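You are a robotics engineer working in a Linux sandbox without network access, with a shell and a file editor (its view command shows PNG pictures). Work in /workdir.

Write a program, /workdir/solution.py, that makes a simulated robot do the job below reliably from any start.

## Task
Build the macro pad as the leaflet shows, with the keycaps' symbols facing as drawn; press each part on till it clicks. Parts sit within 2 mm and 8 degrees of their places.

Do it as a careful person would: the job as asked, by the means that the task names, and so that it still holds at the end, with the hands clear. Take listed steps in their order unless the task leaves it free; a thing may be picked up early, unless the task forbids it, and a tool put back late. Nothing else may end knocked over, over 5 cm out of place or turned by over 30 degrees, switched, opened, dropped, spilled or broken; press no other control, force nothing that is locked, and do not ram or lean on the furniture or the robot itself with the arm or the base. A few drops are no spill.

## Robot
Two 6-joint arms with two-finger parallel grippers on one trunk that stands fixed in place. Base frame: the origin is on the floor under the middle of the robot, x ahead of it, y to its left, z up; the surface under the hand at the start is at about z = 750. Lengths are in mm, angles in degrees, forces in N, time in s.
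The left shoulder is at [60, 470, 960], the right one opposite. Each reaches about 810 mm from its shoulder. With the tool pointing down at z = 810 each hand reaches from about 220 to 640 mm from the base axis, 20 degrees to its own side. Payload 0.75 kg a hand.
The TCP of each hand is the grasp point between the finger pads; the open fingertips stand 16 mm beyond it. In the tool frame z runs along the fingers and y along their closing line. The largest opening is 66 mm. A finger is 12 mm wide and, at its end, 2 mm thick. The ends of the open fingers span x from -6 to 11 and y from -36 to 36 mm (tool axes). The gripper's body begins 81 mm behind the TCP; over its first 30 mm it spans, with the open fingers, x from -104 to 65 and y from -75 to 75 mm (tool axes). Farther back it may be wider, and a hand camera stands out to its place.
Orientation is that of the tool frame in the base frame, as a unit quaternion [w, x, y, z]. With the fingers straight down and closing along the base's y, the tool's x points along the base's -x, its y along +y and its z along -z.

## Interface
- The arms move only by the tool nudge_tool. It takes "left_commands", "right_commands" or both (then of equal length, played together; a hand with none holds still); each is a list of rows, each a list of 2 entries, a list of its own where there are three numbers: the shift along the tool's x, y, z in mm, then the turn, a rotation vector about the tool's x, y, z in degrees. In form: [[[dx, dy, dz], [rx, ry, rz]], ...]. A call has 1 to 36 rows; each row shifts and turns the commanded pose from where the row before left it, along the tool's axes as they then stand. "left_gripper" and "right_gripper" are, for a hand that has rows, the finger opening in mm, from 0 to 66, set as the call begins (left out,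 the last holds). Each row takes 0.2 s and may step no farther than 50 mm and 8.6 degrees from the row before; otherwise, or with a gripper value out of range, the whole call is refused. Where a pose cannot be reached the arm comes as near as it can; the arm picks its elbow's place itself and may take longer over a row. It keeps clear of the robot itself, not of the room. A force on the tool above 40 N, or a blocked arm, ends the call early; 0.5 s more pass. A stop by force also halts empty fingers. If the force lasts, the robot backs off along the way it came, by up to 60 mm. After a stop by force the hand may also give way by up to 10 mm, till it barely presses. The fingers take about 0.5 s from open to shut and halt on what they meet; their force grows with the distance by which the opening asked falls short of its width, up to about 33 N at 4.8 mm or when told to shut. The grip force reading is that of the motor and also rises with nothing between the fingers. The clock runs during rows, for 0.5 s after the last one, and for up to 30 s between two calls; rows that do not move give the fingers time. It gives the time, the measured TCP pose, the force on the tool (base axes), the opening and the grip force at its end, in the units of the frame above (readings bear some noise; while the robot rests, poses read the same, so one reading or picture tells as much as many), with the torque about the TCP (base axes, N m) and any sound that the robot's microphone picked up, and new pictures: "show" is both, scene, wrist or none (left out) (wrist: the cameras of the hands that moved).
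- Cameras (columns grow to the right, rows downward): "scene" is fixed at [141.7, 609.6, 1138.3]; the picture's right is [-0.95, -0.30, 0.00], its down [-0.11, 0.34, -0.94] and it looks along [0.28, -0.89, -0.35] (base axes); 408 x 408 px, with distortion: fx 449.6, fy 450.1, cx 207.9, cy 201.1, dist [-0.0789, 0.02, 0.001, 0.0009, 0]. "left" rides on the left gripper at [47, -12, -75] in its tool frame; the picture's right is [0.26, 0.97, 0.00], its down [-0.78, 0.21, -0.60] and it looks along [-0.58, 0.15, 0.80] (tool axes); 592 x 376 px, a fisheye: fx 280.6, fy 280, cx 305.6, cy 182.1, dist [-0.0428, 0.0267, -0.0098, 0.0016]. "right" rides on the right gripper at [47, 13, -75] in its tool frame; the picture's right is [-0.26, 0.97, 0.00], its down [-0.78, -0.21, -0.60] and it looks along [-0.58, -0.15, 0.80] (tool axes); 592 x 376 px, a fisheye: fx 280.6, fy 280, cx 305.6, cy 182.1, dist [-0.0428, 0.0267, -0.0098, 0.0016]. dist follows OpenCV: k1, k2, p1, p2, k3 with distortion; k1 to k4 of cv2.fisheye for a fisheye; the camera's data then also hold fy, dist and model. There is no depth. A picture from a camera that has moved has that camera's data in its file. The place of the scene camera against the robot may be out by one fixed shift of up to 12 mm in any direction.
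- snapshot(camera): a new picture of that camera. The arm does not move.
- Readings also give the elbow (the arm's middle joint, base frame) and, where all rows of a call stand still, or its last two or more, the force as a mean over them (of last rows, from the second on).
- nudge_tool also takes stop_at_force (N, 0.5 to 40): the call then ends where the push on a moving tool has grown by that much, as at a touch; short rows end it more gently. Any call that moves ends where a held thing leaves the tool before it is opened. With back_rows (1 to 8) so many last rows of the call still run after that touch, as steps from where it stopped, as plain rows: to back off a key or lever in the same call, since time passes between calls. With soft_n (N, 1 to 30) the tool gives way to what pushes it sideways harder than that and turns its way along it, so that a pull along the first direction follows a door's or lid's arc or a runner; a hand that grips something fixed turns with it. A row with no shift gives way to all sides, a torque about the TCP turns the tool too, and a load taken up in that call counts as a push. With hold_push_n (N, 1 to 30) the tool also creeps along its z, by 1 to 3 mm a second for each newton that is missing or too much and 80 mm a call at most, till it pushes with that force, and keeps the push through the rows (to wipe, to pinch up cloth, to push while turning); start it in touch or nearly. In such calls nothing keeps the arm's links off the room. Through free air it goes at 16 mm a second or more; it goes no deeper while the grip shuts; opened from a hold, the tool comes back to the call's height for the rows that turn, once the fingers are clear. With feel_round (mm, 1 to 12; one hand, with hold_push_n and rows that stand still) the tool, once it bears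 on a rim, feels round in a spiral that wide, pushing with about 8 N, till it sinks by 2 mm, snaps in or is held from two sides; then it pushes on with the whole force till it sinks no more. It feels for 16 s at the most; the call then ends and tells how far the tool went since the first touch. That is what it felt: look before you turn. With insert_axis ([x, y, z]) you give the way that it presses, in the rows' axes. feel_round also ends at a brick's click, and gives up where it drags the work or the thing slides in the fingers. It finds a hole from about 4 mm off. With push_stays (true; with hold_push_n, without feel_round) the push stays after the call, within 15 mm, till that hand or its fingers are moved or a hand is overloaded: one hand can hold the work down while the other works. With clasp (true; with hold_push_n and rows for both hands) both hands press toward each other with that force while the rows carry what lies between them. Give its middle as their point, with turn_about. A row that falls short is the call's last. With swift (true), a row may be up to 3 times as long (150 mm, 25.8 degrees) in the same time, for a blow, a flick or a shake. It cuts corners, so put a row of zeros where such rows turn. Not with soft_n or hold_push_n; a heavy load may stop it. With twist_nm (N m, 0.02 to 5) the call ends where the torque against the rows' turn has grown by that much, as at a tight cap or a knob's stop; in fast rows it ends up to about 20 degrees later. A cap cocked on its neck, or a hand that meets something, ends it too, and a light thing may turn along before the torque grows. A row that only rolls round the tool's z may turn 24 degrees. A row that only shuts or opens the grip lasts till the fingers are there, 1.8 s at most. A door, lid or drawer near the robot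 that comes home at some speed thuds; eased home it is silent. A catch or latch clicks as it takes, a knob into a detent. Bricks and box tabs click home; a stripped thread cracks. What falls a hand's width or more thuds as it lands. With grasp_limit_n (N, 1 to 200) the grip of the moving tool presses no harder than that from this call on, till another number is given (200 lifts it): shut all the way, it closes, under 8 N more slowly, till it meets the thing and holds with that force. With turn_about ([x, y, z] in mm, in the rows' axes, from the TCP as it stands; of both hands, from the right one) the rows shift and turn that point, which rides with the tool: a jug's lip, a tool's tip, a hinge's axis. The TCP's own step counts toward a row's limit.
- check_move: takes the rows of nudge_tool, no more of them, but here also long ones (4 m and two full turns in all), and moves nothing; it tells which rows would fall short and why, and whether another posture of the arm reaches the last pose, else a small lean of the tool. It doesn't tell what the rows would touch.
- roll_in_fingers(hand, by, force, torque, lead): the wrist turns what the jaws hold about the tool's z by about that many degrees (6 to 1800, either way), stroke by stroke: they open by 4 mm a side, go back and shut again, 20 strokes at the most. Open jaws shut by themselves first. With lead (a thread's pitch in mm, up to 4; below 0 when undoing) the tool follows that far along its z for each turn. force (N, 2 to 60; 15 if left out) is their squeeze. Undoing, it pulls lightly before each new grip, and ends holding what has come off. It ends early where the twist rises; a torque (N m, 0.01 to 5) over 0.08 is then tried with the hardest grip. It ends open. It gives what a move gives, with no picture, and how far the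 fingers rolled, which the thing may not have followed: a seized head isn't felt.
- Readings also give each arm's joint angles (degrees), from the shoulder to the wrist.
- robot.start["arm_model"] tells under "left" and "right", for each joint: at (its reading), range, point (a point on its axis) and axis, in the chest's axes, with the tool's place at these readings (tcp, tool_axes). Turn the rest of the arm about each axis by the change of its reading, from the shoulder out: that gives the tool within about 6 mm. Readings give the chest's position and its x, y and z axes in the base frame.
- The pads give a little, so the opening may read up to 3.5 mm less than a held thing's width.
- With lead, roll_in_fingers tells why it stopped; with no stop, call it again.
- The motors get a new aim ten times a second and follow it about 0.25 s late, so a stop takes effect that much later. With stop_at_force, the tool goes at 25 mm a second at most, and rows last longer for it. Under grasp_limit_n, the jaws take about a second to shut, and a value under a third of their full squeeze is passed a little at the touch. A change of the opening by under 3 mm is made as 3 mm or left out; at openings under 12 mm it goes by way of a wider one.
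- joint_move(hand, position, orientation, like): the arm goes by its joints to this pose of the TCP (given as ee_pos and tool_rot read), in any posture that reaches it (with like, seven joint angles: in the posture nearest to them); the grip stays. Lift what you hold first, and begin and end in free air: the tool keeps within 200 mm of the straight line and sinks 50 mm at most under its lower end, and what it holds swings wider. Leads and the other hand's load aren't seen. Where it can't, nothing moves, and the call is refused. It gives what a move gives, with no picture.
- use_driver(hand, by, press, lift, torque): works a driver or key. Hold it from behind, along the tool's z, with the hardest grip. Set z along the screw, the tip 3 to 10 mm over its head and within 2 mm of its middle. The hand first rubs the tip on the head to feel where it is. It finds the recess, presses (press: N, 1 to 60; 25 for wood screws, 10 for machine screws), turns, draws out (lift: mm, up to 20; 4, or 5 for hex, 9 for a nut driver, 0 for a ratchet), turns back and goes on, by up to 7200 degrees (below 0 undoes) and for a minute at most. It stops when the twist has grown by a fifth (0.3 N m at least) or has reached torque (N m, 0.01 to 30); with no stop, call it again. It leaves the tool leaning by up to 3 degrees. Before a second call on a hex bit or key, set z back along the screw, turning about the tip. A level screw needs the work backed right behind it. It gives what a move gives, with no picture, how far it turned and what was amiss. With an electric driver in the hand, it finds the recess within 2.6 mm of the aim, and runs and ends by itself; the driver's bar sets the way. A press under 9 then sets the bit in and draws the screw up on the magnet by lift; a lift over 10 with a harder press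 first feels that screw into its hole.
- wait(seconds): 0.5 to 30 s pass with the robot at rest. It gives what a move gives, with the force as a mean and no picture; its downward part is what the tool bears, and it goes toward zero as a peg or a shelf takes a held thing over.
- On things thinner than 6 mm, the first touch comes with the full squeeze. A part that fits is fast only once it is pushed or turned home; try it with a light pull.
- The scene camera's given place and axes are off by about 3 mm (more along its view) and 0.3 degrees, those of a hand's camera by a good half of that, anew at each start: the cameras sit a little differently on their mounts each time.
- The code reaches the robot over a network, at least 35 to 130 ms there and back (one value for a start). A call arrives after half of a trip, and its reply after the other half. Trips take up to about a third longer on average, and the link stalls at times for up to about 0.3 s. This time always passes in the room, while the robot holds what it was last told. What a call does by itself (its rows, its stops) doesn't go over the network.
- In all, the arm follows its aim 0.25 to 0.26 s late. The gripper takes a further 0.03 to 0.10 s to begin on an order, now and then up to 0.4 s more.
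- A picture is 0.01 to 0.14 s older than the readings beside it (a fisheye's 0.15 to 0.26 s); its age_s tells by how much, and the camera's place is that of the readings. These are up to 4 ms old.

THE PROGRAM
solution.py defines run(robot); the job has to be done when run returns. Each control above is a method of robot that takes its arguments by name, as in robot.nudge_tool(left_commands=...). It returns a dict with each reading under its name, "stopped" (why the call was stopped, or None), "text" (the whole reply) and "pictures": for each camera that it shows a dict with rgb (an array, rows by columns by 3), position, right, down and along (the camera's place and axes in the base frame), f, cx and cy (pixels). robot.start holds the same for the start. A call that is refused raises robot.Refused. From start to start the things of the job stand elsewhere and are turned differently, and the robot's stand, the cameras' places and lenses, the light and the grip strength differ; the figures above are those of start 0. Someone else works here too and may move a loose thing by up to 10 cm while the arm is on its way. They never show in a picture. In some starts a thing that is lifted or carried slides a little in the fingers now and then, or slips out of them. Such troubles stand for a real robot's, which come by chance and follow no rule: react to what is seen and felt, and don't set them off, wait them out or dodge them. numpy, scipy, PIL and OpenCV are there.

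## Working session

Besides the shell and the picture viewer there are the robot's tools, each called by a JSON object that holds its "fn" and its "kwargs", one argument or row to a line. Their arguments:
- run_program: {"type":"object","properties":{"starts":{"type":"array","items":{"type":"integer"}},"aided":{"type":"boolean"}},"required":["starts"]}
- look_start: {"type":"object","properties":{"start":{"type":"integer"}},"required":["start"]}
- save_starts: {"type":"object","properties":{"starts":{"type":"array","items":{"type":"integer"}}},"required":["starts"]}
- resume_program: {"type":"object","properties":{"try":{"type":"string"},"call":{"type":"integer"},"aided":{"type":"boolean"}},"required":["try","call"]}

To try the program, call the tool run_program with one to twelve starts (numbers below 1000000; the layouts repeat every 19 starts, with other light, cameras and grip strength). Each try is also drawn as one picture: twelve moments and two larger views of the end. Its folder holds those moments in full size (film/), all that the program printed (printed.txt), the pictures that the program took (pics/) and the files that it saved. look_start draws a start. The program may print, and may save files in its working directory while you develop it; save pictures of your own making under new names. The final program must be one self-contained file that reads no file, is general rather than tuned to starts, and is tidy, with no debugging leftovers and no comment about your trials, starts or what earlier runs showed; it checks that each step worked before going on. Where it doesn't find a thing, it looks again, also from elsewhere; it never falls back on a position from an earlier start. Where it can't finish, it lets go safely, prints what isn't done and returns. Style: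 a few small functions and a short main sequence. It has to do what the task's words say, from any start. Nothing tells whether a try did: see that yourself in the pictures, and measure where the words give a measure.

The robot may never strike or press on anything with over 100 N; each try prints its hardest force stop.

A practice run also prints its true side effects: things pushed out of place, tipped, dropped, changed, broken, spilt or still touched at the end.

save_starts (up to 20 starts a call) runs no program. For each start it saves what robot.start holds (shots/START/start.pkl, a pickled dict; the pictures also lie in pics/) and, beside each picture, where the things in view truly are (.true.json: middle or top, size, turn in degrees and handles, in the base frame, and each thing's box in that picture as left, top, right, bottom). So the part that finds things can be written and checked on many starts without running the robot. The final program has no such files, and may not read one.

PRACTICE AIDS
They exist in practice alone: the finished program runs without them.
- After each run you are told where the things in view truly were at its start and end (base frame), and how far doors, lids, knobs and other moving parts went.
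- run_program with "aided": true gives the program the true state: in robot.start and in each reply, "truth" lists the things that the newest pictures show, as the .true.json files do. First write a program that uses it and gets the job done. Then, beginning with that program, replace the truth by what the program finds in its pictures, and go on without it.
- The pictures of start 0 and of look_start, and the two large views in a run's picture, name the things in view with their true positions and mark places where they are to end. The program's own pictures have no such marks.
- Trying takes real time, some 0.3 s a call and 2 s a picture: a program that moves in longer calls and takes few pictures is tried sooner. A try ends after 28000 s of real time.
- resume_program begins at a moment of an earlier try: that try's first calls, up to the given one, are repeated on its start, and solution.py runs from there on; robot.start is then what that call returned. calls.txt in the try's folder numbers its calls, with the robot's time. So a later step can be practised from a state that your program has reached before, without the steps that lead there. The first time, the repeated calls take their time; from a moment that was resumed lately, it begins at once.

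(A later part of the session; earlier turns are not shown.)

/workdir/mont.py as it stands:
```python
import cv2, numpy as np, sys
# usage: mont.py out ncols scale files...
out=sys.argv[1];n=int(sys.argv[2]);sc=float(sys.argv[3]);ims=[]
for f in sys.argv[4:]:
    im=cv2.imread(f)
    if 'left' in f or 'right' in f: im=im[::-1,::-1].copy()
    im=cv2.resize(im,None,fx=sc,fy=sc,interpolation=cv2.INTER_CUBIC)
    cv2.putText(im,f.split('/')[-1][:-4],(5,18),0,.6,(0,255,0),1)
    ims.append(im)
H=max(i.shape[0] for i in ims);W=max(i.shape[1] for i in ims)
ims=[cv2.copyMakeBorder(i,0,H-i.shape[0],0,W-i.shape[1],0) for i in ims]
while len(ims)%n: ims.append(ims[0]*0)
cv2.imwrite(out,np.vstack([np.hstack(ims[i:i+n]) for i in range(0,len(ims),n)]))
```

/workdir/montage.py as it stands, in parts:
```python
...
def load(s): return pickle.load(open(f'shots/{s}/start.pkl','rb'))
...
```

```bash
cd /workdir; cat > lib.py <<'E'
import numpy as np, pickle, os, sys
from scipy.spatial.transform import Rotation as Rot
np.set_printoptions(suppress=True,precision=2,linewidth=200)
def quat(q): return Rot.from_quat([q[1],q[2],q[3],q[0]]).as_matrix()
def rot(v): return Rot.from_rotvec(np.radians(v)).as_matrix()
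def rvec(R): return np.degrees(Rot.from_matrix(R).as_rotvec())
def T(R,p):
    M=np.eye(4);M[:3,:3]=R;M[:3,3]=p;return M
inv=np.linalg.inv
DOWN=np.array([[-1.,0,0],[0,1,0],[0,0,-1]])
J6=[0,1,3,4,5,6]
class Kin:
    def __init__(s,start,h):
        m=start['arm_model'][h]
        s.at=np.array(m['at'])[J6];s.range=np.array(m['range'])[J6]
        s.pt=np.array(m['point'])[J6]+[0,0,960];ax=np.array(m['axis'])[J6];s.ax=ax/np.linalg.norm(ax,axis=1)[:,None]
        s.M=T(Rot.from_matrix(np.array(m['tool_axes']).T).as_matrix(),np.array(m['tcp'])+[0,0,960])
    def fk(s,q,jac=False):
        A=np.eye(4);W=[];P=[]
        for i in range(6):
            W.append(A[:3,:3]@s.ax[i]);P.append(A[:3,:3]@s.pt[i]+A[:3,3])
            R=rot(s.ax[i]*(q[i]-s.at[i]));A=A@T(R,s.pt[i]-R@s.pt[i])
        A=A@s.M
        if not jac: return A
        W=np.array(W);P=np.array(P)
        return A,np.vstack([np.radians(np.cross(W,A[:3,3]-P)).T,W.T])
    def ik(s,X,q):
        q=np.array(q,float)
        for _ in range(60):
            A,J=s.fk(q,True)
            e=np.r_[X[:3,3]-A[:3,3],rvec(X[:3,:3]@A[:3,:3].T)]
            if np.abs(e).max()<1e-4: return q,True
            d=np.linalg.solve(J.T@J+1e-4*np.eye(6),J.T@e)
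            q=q+d*min(1,15/np.abs(d).max())
            q[2]=max(q[2],2)
        return q,False
LOG=[]
class Arm:
    def __init__(s,robot,h,start0=None):
        s.r=robot;s.h=h;s.last=robot.start
        s.k=Kin(start0 or robot.start,h)
        s.C=s.pose()
    def pose(s): return T(quat(s.last[s.h+'_tool_rot']),s.last[s.h+'_ee_pos'])
    def q(s): return np.array(s.last[s.h+'_joint angles'])[J6]
    def path(s,Xs,show='none',grip=None,tag='',**k):
        rows=[];C=s.C
        for X in Xs:
            D=inv(C)@X;rows.append([[float(a) for a in D[:3,3]],[float(a) for a in rvec(D[:3,:3])]]);C=X
        a={s.h+'_commands':rows}
        if grip is not None:a[s.h+'_gripper']=grip
        s.last=s.r.nudge_tool(show=show,**a,**k)
        s.C=C
        LOG.append(dict(h=s.h,C=C,rep=s.last,tag=tag,n=len(rows)))
        if s.last['stopped']: print('STOPPED',s.last['stopped'])
        return s.last
    def go(s,X,step=30,still=2,**k):
        rv=rvec(s.C[:3,:3].T@X[:3,:3]);d=X[:3,3]-s.C[:3,3]
        n=int(max(1,np.ceil(np.linalg.norm(d)/step),np.ceil(np.linalg.norm(rv)/7)))
        Xs=[T(s.C[:3,:3]@rot(rv*i/n),s.C[:3,3]+d*i/n) for i in range(1,n+1)]+[X]*still
        while len(Xs)>36:
            s.path(Xs[:30]);Xs=Xs[30:]
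        return s.path(Xs,**k)
def save(name='log.pkl'): pickle.dump(LOG,open(name,'wb'))
def side(h,tilt):
    sg=1 if h=='right' else -1
    return rot([sg*tilt,0,0])@rot([0,0,-90*sg])@DOWN
E
cat > solution.py <<'E'
import sys,os
print(os.getcwd(),os.listdir('.'))
sys.path.insert(0,'/workdir')
from lib import *
def run(robot):
    r=Arm(robot,'right');l=Arm(robot,'left')
    l.go(T(DOWN,[300,250,970]))
    r.go(T(side('right',30),[400,-80,880]),show='both')
    q0,ok=r.k.ik(r.C,r.q());print(q0,ok,r.q())
    for j in range(6):
        for d in [1,2,3,4,3.5,3,2.5,2,1,0,-1,-2,-3,-4,-3,-2,-1,0]:
            sc=[.5,.5,.5,1,1,1][j]
            q=q0.copy();q[j]+=d*sc
            r.path([r.k.fk(q)]*2,tag=f'j{j}')
            print(j,d*sc,r.q()-q0,r.last['right_ee_pos'],r.last['right_contact_force'],r.last['right_wrist_torque'],r.last['clock'])
    for i in range(6):
        r.last=robot.wait(seconds=2);print('wait',r.q()-q0,r.last['right_ee_pos'])
    save()
E
```

```text
(no output)
```

{"fn": "run_program", "kwargs": {
  "starts": [0],
  "aided": true
}}

```text
start 0: the program ran to its end; ended at 134 s after 116 calls; force stops 0; side effects: none; picture: runs/004_start0/film.png
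truly, at the start (base frame, mm): key switch middle [435.0, 125.0, 768.0], turned -90.0 degrees; key switch middle [435.0, 90.0, 768.0], turned -90.0 degrees; key switch middle [435.0, 55.0, 768.0], turned -90.0 degrees; key switch middle [435.0, 20.0, 768.0], turned -90.0 degrees; key switch middle [375.0, 125.0, 768.0], turned -90.0 degrees; key switch middle [375.0, 90.0, 768.0], turned -90.0 degrees; key switch middle [375.0, 55.0, 768.0], turned -90.0 degrees; key switch middle [375.0, 20.0, 768.0], turned -90.0 degrees; red keycap middle [387.0, -301.0, 764.0], turned -90.0 degrees; orange keycap middle [447.0, -203.0, 764.0], turned -90.0 degrees; yellow keycap middle [327.0, -252.0, 764.0], turned -90.0 degrees; green keycap middle [447.0, -301.0, 764.0], turned -90.0 degrees; teal keycap middle [447.0, -252.0, 764.0], turned -90.0 degrees; blue keycap middle [327.0, -203.0, 764.0], turned -90.0 degrees; purple keycap middle [387.0, -252.0, 764.0], turned -90.0 degrees; white keycap middle [387.0, -203.0, 764.0], turned -90.0 degrees
truly, at the end (base frame, mm): key switch middle [435.0, 125.0, 768.0], turned -90.0 degrees; key switch middle [435.0, 90.0, 768.0], turned -90.0 degrees; key switch middle [435.0, 55.0, 768.0], turned -90.0 degrees; key switch middle [435.0, 20.0, 768.0], turned -90.0 degrees; key switch middle [375.0, 125.0, 768.0], turned -90.0 degrees; key switch middle [375.0, 90.0, 768.0], turned -90.0 degrees; key switch middle [375.0, 55.0, 768.0], turned -90.0 degrees; key switch middle [375.0, 20.0, 768.0], turned -90.0 degrees; red keycap middle [387.0, -301.0, 764.0], turned -90.0 degrees; orange keycap middle [447.0, -203.0, 764.0], turned -90.0 degrees; yellow keycap middle [327.0, -252.0, 764.0], turned -90.0 degrees; green keycap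 middle [447.0, -301.0, 764.0], turned -90.0 degrees; teal keycap middle [447.0, -252.0, 764.0], turned -90.0 degrees; blue keycap middle [327.0, -203.0, 764.0], turned -90.0 degrees; purple keycap middle [387.0, -252.0, 764.0], turned -90.0 degrees; white keycap middle [387.0, -203.0, 764.0], turned -90.0 degrees
8.5, 881.1] [-1.6, -0.6, -0.3] [0.05, -0.23, -0.11] 98.8
4 0 [ 0.03  0.1  -0.24 -0.28  0.15  0.29] [400.7, -80.0, 880.4] [-2.0, -0.4, 0.2] [0.11, -0.22, -0.11] 99.8
5 1 [ 0.03  0.1  -0.24  0.02  0.25  0.89] [400.8, -79.2, 880.7] [-2.9, -2.0, -0.3] [0.09, -0.22, -0.15] 100.9
5 2 [ 0.03  0.1  -0.34 -0.18  0.25  1.99] [400.9, -79.6, 880.5] [-2.2, -2.6, 0.0] [0.11, -0.13, -0.12] 101.9
5 3 [ 0.03  0.1  -0.34  0.12  0.25  2.59] [400.7, -78.9, 880.9] [1.3, 1.0, 0.7] [-0.12, 0.05, 0.1] 103.0
5 4 [ 0.03  0.1  -0.24  0.02  0.25  3.79] [400.7, -79.3, 880.6] [-0.2, -0.4, -0.7] [0.07, 0.01, -0.01] 104.0
5 3.5 [ 0.03  0.1  -0.34  0.02  0.25  3.79] [400.7, -79.3, 880.6] [-1.9, -1.0, -0.2] [0.09, -0.01, -0.09] 105.0
5 3 [ 0.03  0.1  -0.24  0.02  0.25  2.99] [400.6, -79.2, 880.6] [0.1, 0.9, 2.2] [-0.08, 0.06, 0.07] 106.1
5 2.5 [ 0.03  0.1  -0.24  0.02  0.35  2.39] [400.4, -79.3, 880.6] [-2.5, -1.3, 0.4] [0.04, -0.25, -0.09] 107.1
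5 2 [ 0.03  0.1  -0.24  0.02  0.35  2.39] [400.4, -79.3, 880.5] [-0.1, 0.4, 0.0] [0.02, -0.08, -0.02] 108.2
5 1 [ 0.03  0.1  -0.24  0.22  0.35  0.89] [399.8, -79.0, 880.8] [0.6, 0.7, 0.9] [-0.03, -0.15, -0.01] 109.2
5 0 [ 0.03  0.1  -0.24  0.22  0.35 -0.01] [399.8, -79.0, 880.8] [-0.4, 0.3, -0.5] [0.0, -0.07, -0.07] 110.3
5 -1 [ 0.03  0.1  -0.24  0.22  0.35 -0.91] [399.7, -78.9, 880.8] [3.5, 2.4, 1.8] [-0.13, 0.18, 0.13] 111.3
5 -2 [ 0.03  0.1  -0.24 -0.18  0.45 -1.61] [399.9, -80.2, 880.0] [-5.1, -4.1, -0.9] [0.13, -0.11, -0.12] 112.3
5 -3 [ 0.03  0.1  -0.24 -0.18  0.45 -2.81] [400.0, -80.0, 880.1] [-3.1, -3.3, 0.3] [0.03, -0.25, -0.1] 113.4
5 -4 [ 0.03  0.1  -0.24 -0.18  0.35 -3.61] [400.1, -80.0, 880.1] [1.6, 1.2, 0.5] [-0.16, 0.17, 0.17] 114.4
5 -3 [ 0.03  0.1  -0.24  0.22  0.25 -3.51] [400.2, -78.9, 880.7] [3.3, 2.3, 1.1] [-0.04, 0.25, 0.11] 115.5
5 -2 [ 0.03  0.1  -0.24  0.12  0.25 -2.01] [400.3, -79.1, 880.5] [0.9, 0.9, 0.3] [0.03, 0.12, 0.08] 116.5
5 -1 [ 0.03  0.1  -0.24  0.02  0.25 -1.21] [400.2, -79.3, 880.3] [2.9, 1.5, 1.1] [-0.07, 0.27, 0.1] 117.6
5 0 [ 0.03  0.1  -0.24 -0.08  0.25 -0.11] [400.3, -79.8, 880.2] [0.9, 0.3, 0.8] [0.08, 0.03, -0.03] 118.6
wait [ 0.03  0.1  -0.24 -0.08  0.25 -0.11] [400.3, -79.8, 880.1]
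wait [ 0.03  0.1  -0.24 -0.08  0.25 -0.11] [400.3, -79.8, 880.1]
wait [ 0.03  0.1  -0.24 -0.18  0.25 -0.11] [400.2, -79.8, 880.0]
wait [ 0.03  0.1  -0.24 -0.18  0.25 -0.11] [400.2, -79.9, 880.0]
wait [ 0.03  0.1  -0.24 -0.18  0.35 -0.11] [400.2, -79.9, 880.0]
wait [ 0.03  0.1  -0.24 -0.18  0.35 -0.11] [400.2, -79.9, 880.0]
```

```bash
cd /workdir; ls runs/004_start0 runs/004_start0/pics; head -95 runs/004_start0/printed.txt; python3 mont.py v/a.png 2 1.5 $(ls runs/004_start0/pics/*.png | grep -v 000_)
```

```text
runs/004_start0:
calls.txt
film
film.png
log.pkl
pics
printed.txt
solution.py

runs/004_start0/pics:
000_left.json
000_left.png
000_right.json
000_right.png
000_scene.json
000_scene.png
002_right.json
002_right.png
002_scene.json
002_scene.png
/workdir/runs/004_start0 ['.link', 'solution.py', 'printed.txt', 'pics']
[ 40.47  26.4   93.44  32.88  44.55 109.81] True [ 40.6  25.8  93.4  32.9  44.7 109.5]
0 0.5 [ 0.33 -0.5   0.06  0.12  0.15 -0.21] [397.7, -77.6, 884.5] [-0.7, -1.2, 3.0] [-0.12, 0.13, 0.16] 7.1
0 1.0 [ 0.93 -0.4   0.06  0.12 -0.05 -0.21] [394.3, -74.2, 884.0] [-2.7, -2.9, 2.2] [0.01, -0.21, -0.05] 8.2
0 1.5 [ 1.43 -0.4   0.06  0.22 -0.05 -0.21] [390.5, -71.3, 883.4] [-2.0, -1.1, 1.7] [-0.08, -0.07, 0.03] 9.2
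0 2.0 [ 1.83 -0.3   0.06  0.22  0.05 -0.11] [387.3, -68.9, 882.8] [-4.3, -3.8, 0.7] [0.05, -0.24, -0.12] 10.2
0 1.75 [ 1.83 -0.3   0.06  0.22  0.25 -0.21] [386.9, -69.0, 882.7] [-4.6, -2.9, 0.6] [0.07, -0.24, -0.11] 11.3
0 1.5 [ 1.73 -0.3  -0.04  0.22  0.05 -0.21] [388.1, -69.2, 882.9] [-1.7, -1.5, 1.7] [-0.07, 0.14, 0.11] 12.3
0 1.25 [ 1.33 -0.2  -0.04  0.22  0.15 -0.21] [390.7, -71.7, 882.5] [-3.7, -3.2, 0.9] [0.06, -0.24, -0.09] 13.4
0 1.0 [ 1.03 -0.2  -0.04  0.22  0.25 -0.11] [392.2, -73.2, 882.2] [-5.8, -4.9, 1.2] [0.11, -0.23, -0.12] 14.4
0 0.5 [ 0.43 -0.2  -0.04  0.22  0.25 -0.31] [396.3, -76.5, 882.2] [-1.1, -1.6, 1.8] [-0.11, 0.2, 0.17] 15.4
0 0.0 [ 0.03 -0.1  -0.14  0.22  0.45 -0.31] [398.7, -79.6, 881.5] [-3.9, -3.7, 1.1] [-0.04, 0.17, 0.09] 16.5
0 -0.5 [-0.37 -0.1  -0.14  0.22  0.45  0.09] [401.7, -81.8, 881.7] [-0.4, -0.6, 1.7] [-0.06, 0.21, 0.1] 17.5
0 -1.0 [-0.87 -0.1  -0.14  0.22  0.45 -0.11] [405.3, -84.9, 881.6] [0.3, -0.6, -0.2] [-0.06, 0.1, 0.11] 18.6
0 -1.5 [-1.47 -0.1  -0.14  0.22  0.45 -0.21] [409.1, -88.3, 881.6] [0.9, -0.2, 1.4] [-0.03, 0.07, 0.05] 19.6
0 -2.0 [-1.87 -0.1  -0.14  0.22  0.35 -0.11] [412.1, -90.9, 881.5] [1.1, 0.6, 1.1] [-0.09, 0.21, 0.13] 20.7
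0 -1.5 [-1.57 -0.1  -0.14  0.22  0.15 -0.11] [410.3, -88.9, 881.6] [-1.6, -1.3, 1.4] [-0.1, 0.17, 0.16] 21.7
0 -1.0 [-1.17 -0.1  -0.14  0.22  0.15 -0.11] [407.9, -86.2, 881.3] [-0.6, -0.6, 1.8] [-0.14, 0.11, 0.07] 22.8
0 -0.5 [-0.47 -0.1  -0.04  0.22  0.05 -0.11] [403.5, -82.5, 881.3] [-0.2, -2.1, 3.2] [-0.15, 0.18, 0.16] 23.8
0 0.0 [-0.07 -0.1  -0.04  0.22 -0.05 -0.11] [400.9, -79.3, 881.2] [-2.1, -2.0, 0.7] [0.07, -0.1, -0.08] 24.8
1 0.5 [-0.07  0.4  -0.14 -0.18  0.25  0.39] [399.8, -80.7, 877.0] [-3.3, -2.7, 1.5] [-0.08, 0.14, 0.07] 25.9
1 1.0 [-0.07  0.7  -0.14  0.12  0.05  0.19] [399.5, -80.4, 874.4] [-2.4, -1.3, 2.2] [-0.09, -0.03, 0.05] 26.9
1 1.5 [ 0.13  1.2  -0.14  0.02 -0.05  0.19] [398.1, -79.7, 869.8] [-1.9, -1.9, 1.2] [-0.04, -0.16, -0.05] 28.0
1 2.0 [ 0.13  1.8  -0.14 -0.08  0.15  0.29] [397.0, -80.8, 864.4] [-5.7, -4.4, 0.2] [0.16, -0.18, -0.2] 29.0
1 1.75 [ 0.13  1.8  -0.14 -0.08  0.15  0.29] [397.1, -80.7, 864.4] [-4.4, -1.8, -0.5] [0.12, -0.13, -0.12] 30.0
1 1.5 [ 0.13  1.8  -0.14 -0.18  0.35  0.29] [396.6, -81.0, 864.3] [-3.9, -2.0, -1.6] [0.18, -0.21, -0.13] 31.1
1 1.25 [ 0.13  1.8  -0.14  0.12  0.25  0.19] [397.0, -80.5, 864.7] [2.3, 2.8, -1.1] [-0.08, 0.1, 0.09] 32.1
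1 1.0 [ 0.03  1.8  -0.14  0.42  0.15 -0.41] [397.5, -80.0, 865.4] [6.2, 6.3, -1.1] [-0.14, 0.11, 0.13] 33.2
1 0.5 [ 0.03  1.7  -0.14  0.32  0.35 -0.21] [397.4, -80.9, 866.0] [2.4, 3.5, -3.7] [0.15, -0.15, -0.16] 34.2
1 0.0 [ 0.03  1.2  -0.14  0.12  0.25  0.09] [398.7, -80.6, 870.5] [6.4, 4.8, -3.9] [0.01, 0.2, 0.08] 35.2
1 -0.5 [ 0.03  0.6  -0.14  0.12  0.15 -0.01] [399.3, -80.1, 875.3] [5.8, 5.5, -4.3] [0.11, -0.02, -0.11] 36.3
1 -1.0 [ 0.03  0.1  -0.14  0.02  0.25  0.09] [399.7, -79.7, 880.0] [5.6, 4.3, -3.6] [-0.01, 0.2, 0.02] 37.3
1 -1.5 [ 0.03 -0.3  -0.14 -0.18  0.25  0.09] [400.3, -79.8, 883.7] [3.4, 3.7, -4.5] [0.04, 0.0, -0.01] 38.4
1 -2.0 [ 0.03 -0.8  -0.14  0.22  0.45 -0.21] [400.0, -78.8, 888.4] [5.6, 4.7, -2.5] [-0.15, 0.1, 0.13] 39.4
1 -1.5 [ 0.03 -0.9  -0.14 -0.38  0.35  0.69] [400.6, -79.7, 888.0] [0.6, -1.0, -3.1] [0.04, -0.04, -0.07] 40.5
1 -1.0 [ 0.03 -0.9  -0.14 -0.18  0.05  0.49] [401.5, -79.3, 888.4] [2.3, 1.4, 1.0] [-0.18, 0.18, 0.17] 41.5
1 -0.5 [ 0.03 -0.9  -0.14 -0.18  0.05  0.49] [401.4, -79.2, 888.4] [-3.3, -2.2, 1.3] [0.05, -0.25, -0.09] 42.5
1 0.0 [ 0.03 -0.4  -0.14 -0.18  0.25  0.49] [400.2, -79.9, 884.2] [-5.2, -4.0, 0.7] [0.15, -0.15, -0.14] 43.6
2 0.5 [ 0.03 -0.4   0.06 -0.08  0.05  0.19] [399.8, -80.0, 882.7] [2.5, 1.8, 3.1] [-0.17, 0.2, 0.14] 44.6
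2 1.0 [ 0.03 -0.4   0.56  0.02  0.05 -0.01] [397.4, -81.8, 879.8] [2.6, 0.5, 2.7] [0.04, 0.07, 0.04] 45.7
2 1.5 [ 0.03 -0.3   0.86 -0.08  0.05 -0.01] [396.5, -82.7, 878.2] [1.6, 0.7, 3.1] [0.11, -0.11, -0.13] 46.7
2 2.0 [ 0.03 -0.3   1.26 -0.08  0.35  0.09] [393.9, -84.7, 875.1] [-0.1, -0.1, 2.6] [0.13, -0.19, -0.16] 47.8
2 1.75 [-0.07 -0.2   1.26  0.12  0.35 -0.31] [393.7, -84.7, 874.7] [0.3, 0.3, 3.0] [-0.11, -0.03, 0.05] 48.8
2 1.5 [-0.07 -0.2   1.26  0.12  0.45 -0.31] [393.7, -84.7, 874.4] [-3.8, -3.6, 1.6] [0.09, -0.23, -0.11] 49.8
2 1.25 [-0.07 -0.2   1.26  0.12  0.25 -0.01] [394.2, -84.6, 874.4] [-4.5, -4.1, 0.6] [0.08, 0.1, 0.01] 50.9
2 1.0 [-0.07 -0.1   1.16  0.02  0.25  0.19] [394.4, -84.7, 874.3] [-6.6, -4.4, 0.0] [0.12, -0.09, -0.09] 51.9
2 0.5 [-0.07 -0.1   0.66  0.12  0.45  0.09] [396.2, -82.7, 877.5] [-6.1, -4.5, -1.0] [0.04, -0.29, -0.1] 53.0
2 0.0 [-0.07 -0.1  -0.04 -0.28  0.55  0.29] [399.3, -80.9, 881.0] [-7.1, -6.0, 0.1] [0.12, -0.18, -0.18] 54.0
2 -0.5 [-0.07 -0.1  -0.44  0.02  0.55 -0.11] [400.5, -79.0, 883.3] [-7.4, -5.0, 0.8] [-0.02, -0.09, -0.02] 55.0
2 -1.0 [-0.07 -0.1  -0.84  0.12  0.55 -0.11] [401.8, -77.6, 885.1] [-5.3, -4.4, 1.1] [-0.15, 0.06, 0.17] 56.1
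2 -1.5 [-0.07 -0.1  -1.44 -0.08  0.55  0.29] [404.9, -75.5, 888.5] [-4.1, -4.9, 0.5] [-0.08, 0.19, 0.11] 57.1
2 -2.0 [-0.07 -0.1  -2.04  0.02  0.55  0.19] [407.4, -73.3, 892.2] [-3.1, -2.3, 2.4] [-0.2, 0.12, 0.22] 58.2
2 -1.5 [-0.07 -0.1  -2.04  0.02  0.45 -0.11] [407.6, -73.1, 892.3] [2.9, 2.9, 1.4] [-0.17, 0.14, 0.17] 59.2
2 -1.0 [-0.07 -0.1  -1.44  0.02  0.25 -0.01] [405.9, -75.1, 888.8] [3.4, 1.4, 2.4] [-0.14, 0.14, 0.14] 60.2
2 -0.5 [-0.07  0.   -1.04 -0.28  0.45  0.29] [403.7, -77.3, 886.1] [-1.8, -0.7, 0.8] [0.14, -0.2, -0.13] 61.3
2 0.0 [-0.07 -0.1  -0.44 -0.18  0.35 -0.01] [401.4, -79.1, 882.7] [1.7, 1.0, 0.8] [-0.01, -0.22, -0.01] 62.3
3 1 [-0.07  0.   -0.44  0.92  0.35 -0.11] [400.5, -77.1, 883.8] [-0.2, 0.0, 1.2] [0.03, 0.04, 0.03] 63.4
3 2 [-0.07  0.   -0.44  1.72  0.35 -0.11] [399.8, -75.4, 884.7] [-1.3, -1.3, 1.7] [-0.03, -0.15, -0.03] 64.4
3 3 [-0.07  0.   -0.34  2.82  0.15 -0.11] [398.7, -73.6, 885.3] [1.0, -0.4, 0.9] [-0.06, -0.15, -0.02] 65.5
3 4 [-0.07  0.   -0.34  4.02  0.15 -0.21] [397.9, -71.5, 886.9] [1.5, 0.9, 0.6] [0.04, -0.1, -0.02] 66.5
3 3.5 [-0.07  0.   -0.34  3.52  0.25 -0.11] [398.1, -72.4, 886.0] [-0.7, -1.3, 0.9] [0.07, 0.12, 0.0] 67.5
3 3 [-0.07  0.   -0.24  2.92  0.25 -0.01] [398.6, -73.6, 885.4] [-0.9, 1.0, 0.8] [0.06, 0.09, -0.03] 68.6
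3 2.5 [-0.07  0.   -0.24  2.42  0.25 -0.01] [399.0, -74.5, 884.5] [2.8, 2.1, 1.5] [-0.02, 0.17, 0.11] 69.6
3 2 [-0.07  0.   -0.24  1.82  0.25  0.19] [399.1, -76.0, 883.9] [2.3, 1.8, 0.3] [0.05, 0.06, -0.05] 70.7
3 1 [-0.07  0.   -0.24  1.42  0.35 -0.11] [399.0, -76.7, 883.1] [-2.4, -1.5, -0.7] [0.16, -0.16, -0.2] 71.7
3 0 [-0.07  0.   -0.24  0.12  0.35 -0.01] [400.3, -79.5, 881.5] [-0.7, -1.6, -0.2] [0.07, 0.02, -0.09] 72.8
3 -1 [ 0.03  0.   -0.24 -1.08  0.45  0.09] [400.6, -81.8, 880.1] [-1.3, -0.7, 0.0] [-0.01, -0.07, 0.01] 73.8
3 -2 [ 0.03  0.   -0.24 -1.68  0.45 -0.21] [401.5, -82.9, 879.3] [0.0, -0.2, 1.0] [-0.04, 0.19, 0.02] 74.8
3 -3 [ 0.03  0.   -0.24 -2.98  0.25  0.29] [403.1, -85.2, 877.9] [-0.2, -0.4, 1.2] [-0.02, 0.09, 0.05] 75.9
3 -4 [ 0.03  0.   -0.24 -4.18  0.35  0.19] [403.8, -87.9, 876.8] [-2.0, -1.5, 0.4] [0.03, 0.12, 0.02] 76.9
3 -3 [ 0.03  0.   -0.34 -3.08  0.45  0.19] [402.5, -85.6, 878.0] [-4.1, -2.5, -1.0] [0.02, -0.27, -0.08] 78.0
3 -2 [ 0.03  0.   -0.34 -2.08  0.55  0.09] [401.4, -83.7, 879.1] [-3.8, -3.7, 0.6] [0.04, -0.21, -0.07] 79.0
3 -1 [ 0.03  0.   -0.34 -1.18  0.55 -0.01] [400.7, -81.8, 879.9] [-1.4, -1.0, -0.9] [-0.04, 0.19, 0.07] 80.0
3 0 [ 0.03  0.   -0.34 -0.08  0.45  0.19] [400.1, -79.4, 881.3] [0.5, 0.5, 1.0] [-0.02, 0.23, 0.05] 81.1
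4 1 [ 0.03  0.   -0.24 -0.08  0.95 -0.01] [398.1, -80.4, 880.7] [0.7, 0.8, 0.0] [0.09, -0.19, -0.14] 82.1
4 2 [ 0.03  0.   -0.24 -0.08  2.15  0.19] [394.6, -81.4, 880.1] [-0.4, -0.5, -1.1] [0.11, -0.22, -0.13] 83.2
4 3 [ 0.03  0.   -0.24 -0.08  3.05  0.09] [391.4, -82.5, 879.9] [-0.8, 0.3, 0.0] [0.05, -0.29, -0.09] 84.2
4 4 [ 0.03  0.   -0.24 -0.08  4.05 -0.01] [388.0, -83.8, 879.2] [0.2, 0.9, 0.2] [0.02, -0.18, -0.05] 85.3
4 3.5 [ 0.03  0.   -0.24 -0.08  4.15  0.39] [388.1, -83.9, 879.1] [-1.9, -1.3, -0.7] [0.0, 0.21, 0.05] 86.3
4 3 [ 0.03  0.   -0.34 -0.18  4.05  0.39] [388.4, -83.7, 879.2] [-4.7, -5.0, 1.1] [-0.04, 0.25, 0.06] 87.3
4 2.5 [ 0.03  0.   -0.34 -0.18  3.15  0.39] [391.5, -82.9, 879.8] [0.0, -0.1, 0.0] [-0.02, 0.29, 0.05] 88.4
4 2 [ 0.03  0.   -0.34 -0.18  2.95  0.29] [392.3, -82.3, 879.6] [-1.7, -2.6, 0.4] [-0.06, 0.23, 0.1] 89.4
4 1 [ 0.03  0.   -0.34  0.02  1.75 -0.01] [395.8, -80.6, 880.4] [-0.2, -1.7, 1.3] [-0.06, 0.19, 0.09] 90.5
4 0 [ 0.03  0.1  -0.34 -0.08  0.45 -0.01] [400.0, -79.4, 881.0] [2.6, 1.4, 0.7] [-0.08, 0.23, 0.11] 91.5
4 -1 [ 0.03  0.1  -0.34 -0.18 -0.55  0.19] [403.5, -78.5, 881.5] [-0.4, -0.9, 0.5] [-0.09, 0.24, 0.06] 92.5
4 -2 [ 0.03  0.1  -0.34 -0.18 -1.65  0.29] [406.8, -77.6, 882.1] [0.1, -1.2, 0.6] [-0.05, 0.26, 0.11] 93.6
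4 -3 [ 0.03  0.1  -0.34 -0.28 -2.45  0.39] [409.7, -76.8, 882.8] [0.6, -0.1, 0.5] [-0.06, 0.28, 0.06] 94.6
4 -4 [ 0.03  0.1  -0.34  0.32 -3.45 -0.11] [412.4, -74.9, 883.9] [1.5, 1.2, 1.8] [-0.13, 0.14, 0.18] 95.7
4 -3 [ 0.03  0.1  -0.24  0.32 -3.25 -0.11] [411.8, -75.5, 883.5] [4.0, 3.4, 0.8] [0.04, -0.18, -0.04] 96.7
4 -2 [ 0.03  0.1  -0.24 -0.28 -1.95  0.19] [407.8, -77.9, 882.0] [-2.7, -2.8, -1.4] [0.13, -0.22, -0.14] 97.8
4 -1 [ 0.03  0.1  -0.24 -0.28 -0.95  0.29] [404.1, -78.5, 881.1] [-1.6, -0.6, -0.3] [0.05, -0.23, -0.11] 98.8
4 0 [ 0.03  0.1  -0.24 -0.28  0.15  0.29] [400.7, -80.0, 880.4] [-2.0, -0.4, 0.2] [0.11, -0.22, -0.11] 99.8
5 1 [ 0.03  0.1  -0.24  0.02  0.25  0.89] [400.8, -79.2, 880.7] [-2.9, -2.0, -0.3] [0.09, -0.22, -0.15] 100.9
5 2 [ 0.03  0.1  -0.34 -0.18  0.25  1.99] [400.9, -79.6, 880.5] [-2.2, -2.6, 0.0] [0.11, -0.13, -0.12] 101.9
5 3 [ 0.03  0.1  -0.34  0.12  0.25  2.59] [400.7, -78.9, 880.9] [1.3, 1.0, 0.7] [-0.12, 0.05, 0.1] 103.0
```

View /workdir/v/a.png

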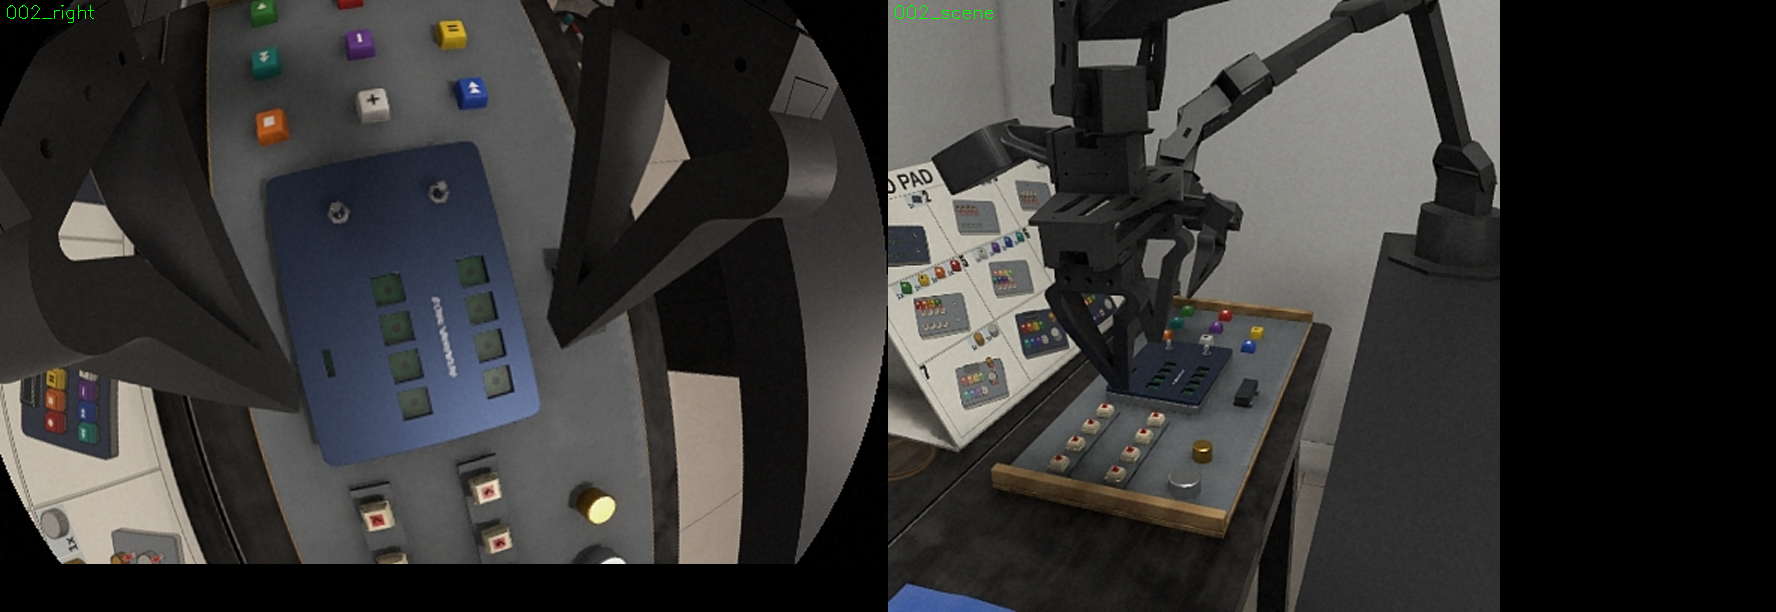

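```bash
cd /workdir; cat > an1.py <<'E'
from lib import *
L=pickle.load(open('runs/004_start0/log.pkl','rb'));st=pickle.load(open('shots/0/start.pkl','rb'))
k=Kin(st,'right')
print(L[3]['rep']['text'])
for e in L[1:75]:
    r=e['rep'];q=np.array(r['right_joint angles'])[J6]
    qc,_=k.ik(e['C'],q);A,J=k.fk(q,True)
    qq,_=k.ik(T(quat(r['right_tool_rot']),r['right_ee_pos']),q)
    w=np.r_[r['right_contact_force'],r['right_wrist_torque']]
    Js=np.vstack([np.degrees(J[:3])/1000,J[3:]])
    print(e['tag'],'err',qc-q,'tau',Js.T@w,'fk',A[:3,3]-r['right_ee_pos'])
E
python3 an1.py
```

```text
clock: 8.2
left_ee_pos: [299.9, 249.2, 968.7]
left_tool_rot: [-0.003, -0.001, 1.0, 0.001]
left_contact_force: [5.1, -4.0, -0.9]
left_wrist_torque: [0.06, 0.14, 0.01]
left_opening: 65.9
left_finger_force: 0.1
left_joint angles: [42.5, -3.3, 0.0, 111.6, 0.2, 71.9, 42.5]
left_elbow: [90.9, 441.0, 1263.1]
right_ee_pos: [394.3, -74.2, 884.0]
right_tool_rot: [-0.185, 0.676, 0.689, 0.185]
right_contact_force: [-2.7, -2.9, 2.2]
right_wrist_torque: [0.01, -0.21, -0.05]
right_opening: 65.9
right_finger_force: 0.0
right_joint angles: [41.4, 26.0, 0.0, 93.5, 33.0, 44.5, 109.6]
right_elbow: [199.0, -348.1, 1203.9]
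right joints allow a turn about the tool's z of: [60.0, -280.0]
chest position: [-0.1, 0.1, 960.0]
chest axes: [[1.0, 0.0, 0.0], [0.0, 1.0, 0.0], [0.0, 0.0, 1.0]]
 err [-0.13  0.6   0.04 -0.02 -0.15  0.31] tau [ 0.23 -2.1  -1.61  0.25 -0.1  -0.1 ] fk [-0.1   0.52 -0.  ]
j0 err [ 0.17  0.5  -0.06 -0.12 -0.15  0.21] tau [ 0.03 -1.26 -0.38  0.01  0.32 -0.07] fk [-0.28 -0.15 -0.35]
j0 err [ 0.07  0.4  -0.06 -0.12  0.05  0.21] tau [ 0.05 -0.99  0.38 -0.14  0.41 -0.06] fk [-0.45  0.09 -0.63]
j0 err [ 0.07  0.4  -0.06 -0.22  0.05  0.21] tau [ 0.46 -0.7   0.16 -0.02  0.37 -0.06] fk [-0.2   0.29  0.09]
j0 err [ 0.17  0.3  -0.06 -0.22 -0.05  0.11] tau [ 0.36 -0.12  1.4  -0.21  0.75 -0.02] fk [-0.22 -0.02 -0.26]
j0 err [-0.08  0.3  -0.06 -0.22 -0.25  0.21] tau [ 0.79 -0.12  1.3  -0.09  0.75 -0.03] fk [-0.47 -0.14 -0.28]
j0 err [-0.23  0.3   0.04 -0.22 -0.05  0.21] tau [ 0.3  -0.55  0.32  0.01  0.54 -0.02] fk [0.09 0.08 0.21]
j0 err [-0.08  0.2   0.04 -0.22 -0.15  0.21] tau [ 0.33 -0.3   1.06 -0.17  0.6  -0.04] fk [-0.14  0.08 -0.35]
j0 err [-0.03  0.2   0.04 -0.22 -0.25  0.11] tau [ 0.55 -0.27  1.8  -0.19  1.07 -0.01] fk [ 0.11 -0.26 -0.11]
j0 err [ 0.07  0.2   0.04 -0.22 -0.25  0.31] tau [ 0.06 -0.55  0.24 -0.05  0.52 -0.05] fk [ 0.15 -0.46 -0.11]
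j0 err [-0.03  0.1   0.14 -0.22 -0.45  0.31] tau [ 0.36  0.01  1.52 -0.14  1.11  0.01] fk [0.15 0.35 0.15]
j0 err [-0.13  0.1   0.14 -0.22 -0.45 -0.09] tau [ 0.05 -0.62 -0.13  0.09  0.29  0.02] fk [-0.13  0.17 -0.05]
j0 err [-0.13  0.1   0.14 -0.22 -0.45  0.11] tau [-0.21  0.23  0.23 -0.14  0.14 -0.04] fk [-0.36  0.28  0.05]
j0 err [-0.03  0.1   0.14 -0.22 -0.45  0.21] tau [-0.36 -0.69 -0.57  0.02 -0.12 -0.01] fk [-0.14  0.05  0.05]
j0 err [-0.13  0.1   0.14 -0.22 -0.35  0.11] tau [-0.08 -0.44 -0.53  0.08 -0.01 -0.01] fk [-0.15  0.29  0.21]
j0 err [ 0.07  0.1   0.14 -0.22 -0.15  0.11] tau [ 0.31 -0.36  0.4  -0.04  0.57 -0.05] fk [0.32 0.32 0.23]
j0 err [ 0.17  0.1   0.14 -0.22 -0.15  0.11] tau [ 0.09 -0.68 -0.14  0.01  0.25 -0.01] fk [0.05 0.05 0.53]
j0 err [-0.03  0.1   0.04 -0.22 -0.05  0.11] tau [-0.48 -1.29 -0.33 -0.1   0.32 -0.05] fk [-0.37  0.32  0.02]
j0 err [ 0.07  0.1   0.04 -0.22  0.05  0.11] tau [ 0.06 -0.25  0.58 -0.05  0.34  0.02] fk [-0.16 -0.4   0.18]
j1 err [ 0.07  0.1   0.14  0.18 -0.25 -0.39] tau [ 0.44 -0.25  1.06 -0.06  0.91  0.01] fk [ 0.18 -0.2  -0.16]
j1 err [ 0.07  0.3   0.14 -0.12 -0.05 -0.19] tau [ 0.54 -0.86  0.2   0.01  0.49 -0.06] fk [0.55 0.03 0.22]
j1 err [-0.13  0.3   0.14 -0.02  0.05 -0.19] tau [ 0.05 -0.47  0.4  -0.14  0.29 -0.03] fk [ 0.42 -0.08  0.3 ]
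j1 err [-0.13  0.2   0.14  0.08 -0.15 -0.29] tau [ 0.53  0.34  2.08 -0.12  1.04  0.09] fk [ 0.21 -0.03  0.14]
j1 err [-0.13 -0.05  0.14  0.08 -0.15 -0.29] tau [0.99 0.51 1.48 0.03 0.75 0.04] fk [ 0.11 -0.13  0.14]
j1 err [-0.13 -0.3   0.14  0.18 -0.35 -0.29] tau [ 0.71  0.94  1.64 -0.08  0.61  0.01] fk [ 0.03 -0.24  0.03]
j1 err [-0.13 -0.55  0.14 -0.12 -0.25 -0.19] tau [ 0.14  0.35 -0.71  0.1  -0.42 -0.03] fk [-0.28 -0.03  0.02]
j1 err [-0.03 -0.8   0.14 -0.42 -0.15  0.41] tau [-0.16 -0.1  -2.39  0.27 -1.31 -0.06] fk [-0.01 -0.41 -0.29]
j1 err [-0.03 -1.2   0.14 -0.32 -0.35  0.21] tau [ 0.09  1.29 -0.4   0.15 -0.81  0.06] fk [-0.37  0.19 -0.21]
j1 err [-0.03 -1.2   0.14 -0.12 -0.25 -0.09] tau [-0.79  1.42 -1.23  0.07 -1.18  0.03] fk [-0.57  0.11 -0.44]
j1 err [-0.03 -1.1   0.14 -0.12 -0.15  0.01] tau [-0.51  1.44 -1.29  0.19 -1.38  0.08] fk [-0.14  0.31  0.16]
j1 err [-0.03 -1.1   0.14 -0.02 -0.25 -0.09] tau [-0.71  1.43 -0.94  0.08 -1.01  0.08] fk [-0.24  0.08 -0.25]
j1 err [-0.03 -1.2   0.14  0.18 -0.25 -0.09] tau [-0.08  1.89 -0.15 -0.01 -0.72  0.01] fk [-0.25  0.13 -0.61]
j1 err [-0.03 -1.2   0.14 -0.22 -0.45  0.21] tau [-0.47  0.93 -1.32 -0.01 -1.04 -0.06] fk [-0.45  0.15 -0.49]
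j1 err [-0.03 -0.6   0.14  0.38 -0.35 -0.69] tau [-0.64  1.55  1.03 -0.31 -0.02  0.04] fk [-0.12  0.03  0.16]
j1 err [-0.03 -0.1   0.14  0.18 -0.05 -0.49] tau [-0.25 -0.45 -0.92  0.01 -0.26 -0.06] fk [-0.21  0.34  0.19]
j1 err [-0.03  0.4   0.14  0.18 -0.05 -0.49] tau [ 0.45 -0.61  0.59 -0.07  0.44 -0.05] fk [-0.11  0.24  0.19]
j1 err [-0.03  0.4   0.14  0.18 -0.25 -0.49] tau [ 0.53 -0.07  1.65 -0.07  0.95  0.05] fk [-0.05  0.32 -0.21]
j2 err [-0.03  0.4   0.44  0.08 -0.05 -0.19] tau [-0.22 -1.56 -1.73  0.22 -0.4  -0.02] fk [0.07 0.1  0.38]
j2 err [-0.03  0.4   0.44 -0.02 -0.05  0.01] tau [-0.8  -1.53 -1.59  0.16 -0.55 -0.  ] fk [0.25 0.27 0.56]
j2 err [-0.03  0.3   0.64  0.08 -0.05  0.01] tau [-0.51 -1.86 -1.7   0.28 -0.63  0.06] fk [-0.17 -0.22 -0.53]
j2 err [-0.03  0.3   0.74  0.08 -0.35 -0.09] tau [-0.15 -1.53 -1.01  0.22 -0.33  0.04] fk [-0.29 -0.01  0.17]
j2 err [ 0.07  0.2   0.49 -0.12 -0.35  0.31] tau [ 0.03 -1.5  -1.04  0.1  -0.13 -0.06] fk [ 0.31 -0.29 -0.08]
j2 err [ 0.07  0.2   0.24 -0.12 -0.45  0.31] tau [ 0.15 -0.59  0.97 -0.15  0.61 -0.02] fk [-0.02 -0.39  0.17]
j2 err [ 0.07  0.2  -0.01 -0.12 -0.25  0.01] tau [ 0.37  0.24  1.83 -0.12  1.13  0.04] fk [ 0.14 -0.29  0.27]
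j2 err [ 0.07  0.1  -0.16 -0.02 -0.25 -0.19] tau [ 0.98  0.53  2.44 -0.12  1.35  0.03] fk [ 0.34 -0.11 -0.07]
j2 err [ 0.07  0.1  -0.16 -0.12 -0.45 -0.09] tau [ 0.75  0.89  2.54 -0.38  1.15 -0.06] fk [-0.03 -0.27 -0.47]
j2 err [ 0.07  0.1   0.04  0.28 -0.55 -0.29] tau [ 0.54  0.47  2.75 -0.27  1.42  0.07] fk [-0.11 -0.41 -0.55]
j2 err [ 0.07  0.1  -0.06 -0.02 -0.55  0.11] tau [ 1.17  0.22  2.52 -0.22  1.58 -0.03] fk [ 0.15 -0.26 -0.23]
j2 err [ 0.07  0.1  -0.16 -0.12 -0.55  0.11] tau [ 0.74  0.09  1.97 -0.32  1.4  -0.12] fk [ 0.45 -0.02  0.37]
j2 err [ 0.07  0.1  -0.06  0.08 -0.55 -0.29] tau [ 0.04  0.39  2.01 -0.32  1.27  0.  ] fk [ 0.04 -0.38  0.19]
j2 err [ 0.07  0.1   0.04 -0.02 -0.55 -0.19] tau [ 0.65 -0.77  0.61 -0.11  0.89 -0.13] fk [-0.06 -0.26  0.1 ]
j2 err [ 0.07  0.1   0.54 -0.02 -0.45  0.11] tau [ 0.03 -0.79 -1.52  0.17 -0.51 -0.08] fk [ 0.07 -0.36  0.07]
j2 err [ 0.07  0.1   0.44 -0.02 -0.25  0.01] tau [-0.72 -1.3  -1.7   0.07 -0.58 -0.05] fk [-0.06 -0.27  0.21]
j2 err [ 0.07 -0.    0.54  0.28 -0.45 -0.29] tau [ 0.34 -0.52  0.07  0.1   0.08  0.01] fk [-0.03 -0.38 -0.79]
j2 err [ 0.07  0.1   0.44  0.18 -0.35  0.01] tau [-0.33 -0.72 -1.04 -0.04 -0.59 -0.1 ] fk [ 0.07 -0.35  0.25]
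j3 err [ 0.07 -0.    0.44  0.08 -0.35  0.11] tau [ 0.11 -0.59 -0.33  0.12  0.03 -0.01] fk [-0.05 -0.24 -0.45]
j3 err [ 0.07 -0.    0.44  0.28 -0.35  0.11] tau [ 0.04 -0.83 -0.07 -0.06  0.14 -0.05] fk [ 0.01 -0.35 -0.39]
j3 err [ 0.07 -0.    0.34  0.18 -0.15  0.11] tau [-0.55 -0.58 -0.53 -0.14 -0.31 -0.06] fk [ 0.5  -0.14 -0.09]
j3 err [ 0.07 -0.    0.34 -0.02 -0.15  0.21] tau [-0.31 -0.54 -0.84  0.06 -0.45 -0.04] fk [ 0.41  0.12 -0.18]
j3 err [ 0.07 -0.    0.34 -0.02 -0.25  0.11] tau [-0.16 -0.32  0.19  0.06  0.25  0.06] fk [ 0.24 -0.05  0.03]
j3 err [ 0.07 -0.    0.24  0.08 -0.25  0.01] tau [ 0.66 -0.38 -0.22  0.31  0.13  0.07] fk [-0.23 -0.39 -0.7 ]
j3 err [ 0.07 -0.    0.24  0.08 -0.25  0.01] tau [-0.28 -0.89 -1.46  0.25 -0.49 -0.  ] fk [-0.25 -0.49 -0.42]
j3 err [ 0.07 -0.    0.24  0.18 -0.25 -0.19] tau [-0.35 -0.36 -1.02  0.21 -0.54  0.07] fk [ 0.11 -0.18 -0.55]
j3 err [ 0.07 -0.    0.24 -0.42 -0.35  0.11] tau [0.23 0.35 0.9  0.   0.28 0.09] fk [ 0.2  -0.37 -0.29]
j3 err [ 0.07 -0.    0.24 -0.12 -0.35  0.01] tau [-0.36  0.2   0.54 -0.06  0.18  0.09] fk [-0.04 -0.17 -0.23]
j3 err [-0.03 -0.    0.24  0.08 -0.45 -0.09] tau [ 0.28  0.07  0.42 -0.07  0.24 -0.04] fk [-0.32  0.21 -0.27]
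j3 err [-0.03 -0.    0.24 -0.32 -0.45  0.21] tau [-0.05 -0.33 -0.11  0.11  0.16  0.07] fk [-0.69  0.11 -0.14]
j3 err [-0.03 -0.    0.24 -0.02 -0.25 -0.29] tau [-0.01 -0.5  -0.17  0.05  0.12 -0.  ] fk [-0.46  0.01 -0.02]
j3 err [-0.03 -0.    0.24  0.18 -0.35 -0.19] tau [0.27 0.08 0.76 0.04 0.55 0.04] fk [-0.35  0.17 -0.24]
j3 err [-0.03 -0.    0.34  0.08 -0.45 -0.19] tau [ 0.64  0.68  1.64 -0.23  0.7  -0.06] fk [0.02 0.35 0.2 ]
j3 err [-0.03 -0.    0.34  0.08 -0.55 -0.09] tau [ 0.14 -0.06  1.33 -0.25  0.7  -0.04] fk [-0.13  0.36  0.12]
j3 err [-0.03 -0.    0.34  0.18 -0.55  0.01] tau [ 0.27  0.77  1.01 -0.06  0.56  0.03] fk [-0.23  0.27  0.33]
j3 err [-0.03 -0.    0.34  0.08 -0.45 -0.19] tau [ 0.02 -0.38 -0.36  0.19  0.06  0.07] fk [-0.25  0.19  0.25]
j4 err [-0.03 -0.    0.24  0.08  0.05  0.01] tau [-0.14 -0.29 -0.54  0.08 -0.43  0.03] fk [-0.32  0.3  -0.01]
```

```bash
cd /workdir; cat > solution.py <<'E'
import sys,os
sys.path.insert(0,'/workdir')
from lib import *
def run(robot):
    r=Arm(robot,'right');l=Arm(robot,'left')
    l.go(T(DOWN,[300,250,970]))
    S=side('right',30)
    r.go(T(S,[400,-80,880]))
    for p,R,g in [([400,-80,850],S,66),([400,-80,820],S,66),([420,-60,810],S,30),([380,-60,810],S,18),([400,-130,830],S,0),([400,-160,820],S,66),
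              ([400,-230,830],S,66),([390,-250,800],S,66),([310,-80,820],S,66),([305,-80,800],side('right',10),66),([400,0,830],S,66),([380,55,810],S,66),([320,80,820],S,66),
              ([400,-80,860],DOWN,66),([370,-80,820],rot([0,-30,0])@DOWN,66),([350,-150,800],rot([0,-20,0])@DOWN,66),([290,-80,790],rot([0,-25,0])@DOWN,66),([340,-80,850],rot([0,25,0])@DOWN,66)]:
        r.go(T(R,p),show='wrist',grip=g)
    r.go(T(DOWN,[330,-200,930]))
    S=side('left',30)
    l.go(T(S,[400,80,900]))
    for p,R,g in [([400,70,850],S,66),([380,55,800],S,30),([400,-60,850],S,18),([400,-70,815],S,0),([310,100,820],S,66),([310,80,800],side('left',10),66)]:
        l.go(T(R,p),show='wrist',grip=g)
    l.go(T(DOWN,[330,150,930]))
    l.go(T(side('left',50),[330,90,930]))
    r.go(T(DOWN,[330,-40,900]),grip=18)
    l.go(T(side('left',60),[330,80,900]),show='both')
    r.go(T(side('right',0),[330,-60,900]),grip=18)
    l.go(T(side('left',60),[330,80,900]),show='both')
    save()
E
```

```text
(no output)
```

{"fn": "run_program", "kwargs": {
  "starts": [0],
  "aided": true
}}

```text
start 0: the program ran to its end; ended at 72 s after 34 calls; force stops 0; side effects: none; picture: runs/005_start0/film.png
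truly, at the start (base frame, mm): key switch middle [435.0, 125.0, 768.0], turned -90.0 degrees; key switch middle [435.0, 90.0, 768.0], turned -90.0 degrees; key switch middle [435.0, 55.0, 768.0], turned -90.0 degrees; key switch middle [435.0, 20.0, 768.0], turned -90.0 degrees; key switch middle [375.0, 125.0, 768.0], turned -90.0 degrees; key switch middle [375.0, 90.0, 768.0], turned -90.0 degrees; key switch middle [375.0, 55.0, 768.0], turned -90.0 degrees; key switch middle [375.0, 20.0, 768.0], turned -90.0 degrees; red keycap middle [387.0, -301.0, 764.0], turned -90.0 degrees; orange keycap middle [447.0, -203.0, 764.0], turned -90.0 degrees; yellow keycap middle [327.0, -252.0, 764.0], turned -90.0 degrees; green keycap middle [447.0, -301.0, 764.0], turned -90.0 degrees; teal keycap middle [447.0, -252.0, 764.0], turned -90.0 degrees; blue keycap middle [327.0, -203.0, 764.0], turned -90.0 degrees; purple keycap middle [387.0, -252.0, 764.0], turned -90.0 degrees; white keycap middle [387.0, -203.0, 764.0], turned -90.0 degrees
truly, at the end (base frame, mm): key switch middle [435.0, 125.0, 768.0], turned -90.0 degrees; key switch middle [435.0, 90.0, 768.0], turned -90.0 degrees; key switch middle [435.0, 55.0, 768.0], turned -90.0 degrees; key switch middle [435.0, 20.0, 768.0], turned -90.0 degrees; key switch middle [375.0, 125.0, 768.0], turned -90.0 degrees; key switch middle [375.0, 90.0, 768.0], turned -90.0 degrees; key switch middle [375.0, 55.0, 768.0], turned -90.0 degrees; key switch middle [375.0, 20.0, 768.0], turned -90.0 degrees; red keycap middle [387.0, -301.0, 764.0], turned -90.0 degrees; orange keycap middle [447.0, -203.0, 764.0], turned -90.0 degrees; yellow keycap middle [327.0, -252.0, 764.0], turned -90.0 degrees; green keycap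 middle [447.0, -301.0, 764.0], turned -90.0 degrees; teal keycap middle [447.0, -252.0, 764.0], turned -90.0 degrees; blue keycap middle [327.0, -203.0, 764.0], turned -90.0 degrees; purple keycap middle [387.0, -252.0, 764.0], turned -90.0 degrees; white keycap middle [387.0, -203.0, 764.0], turned -90.0 degrees
```

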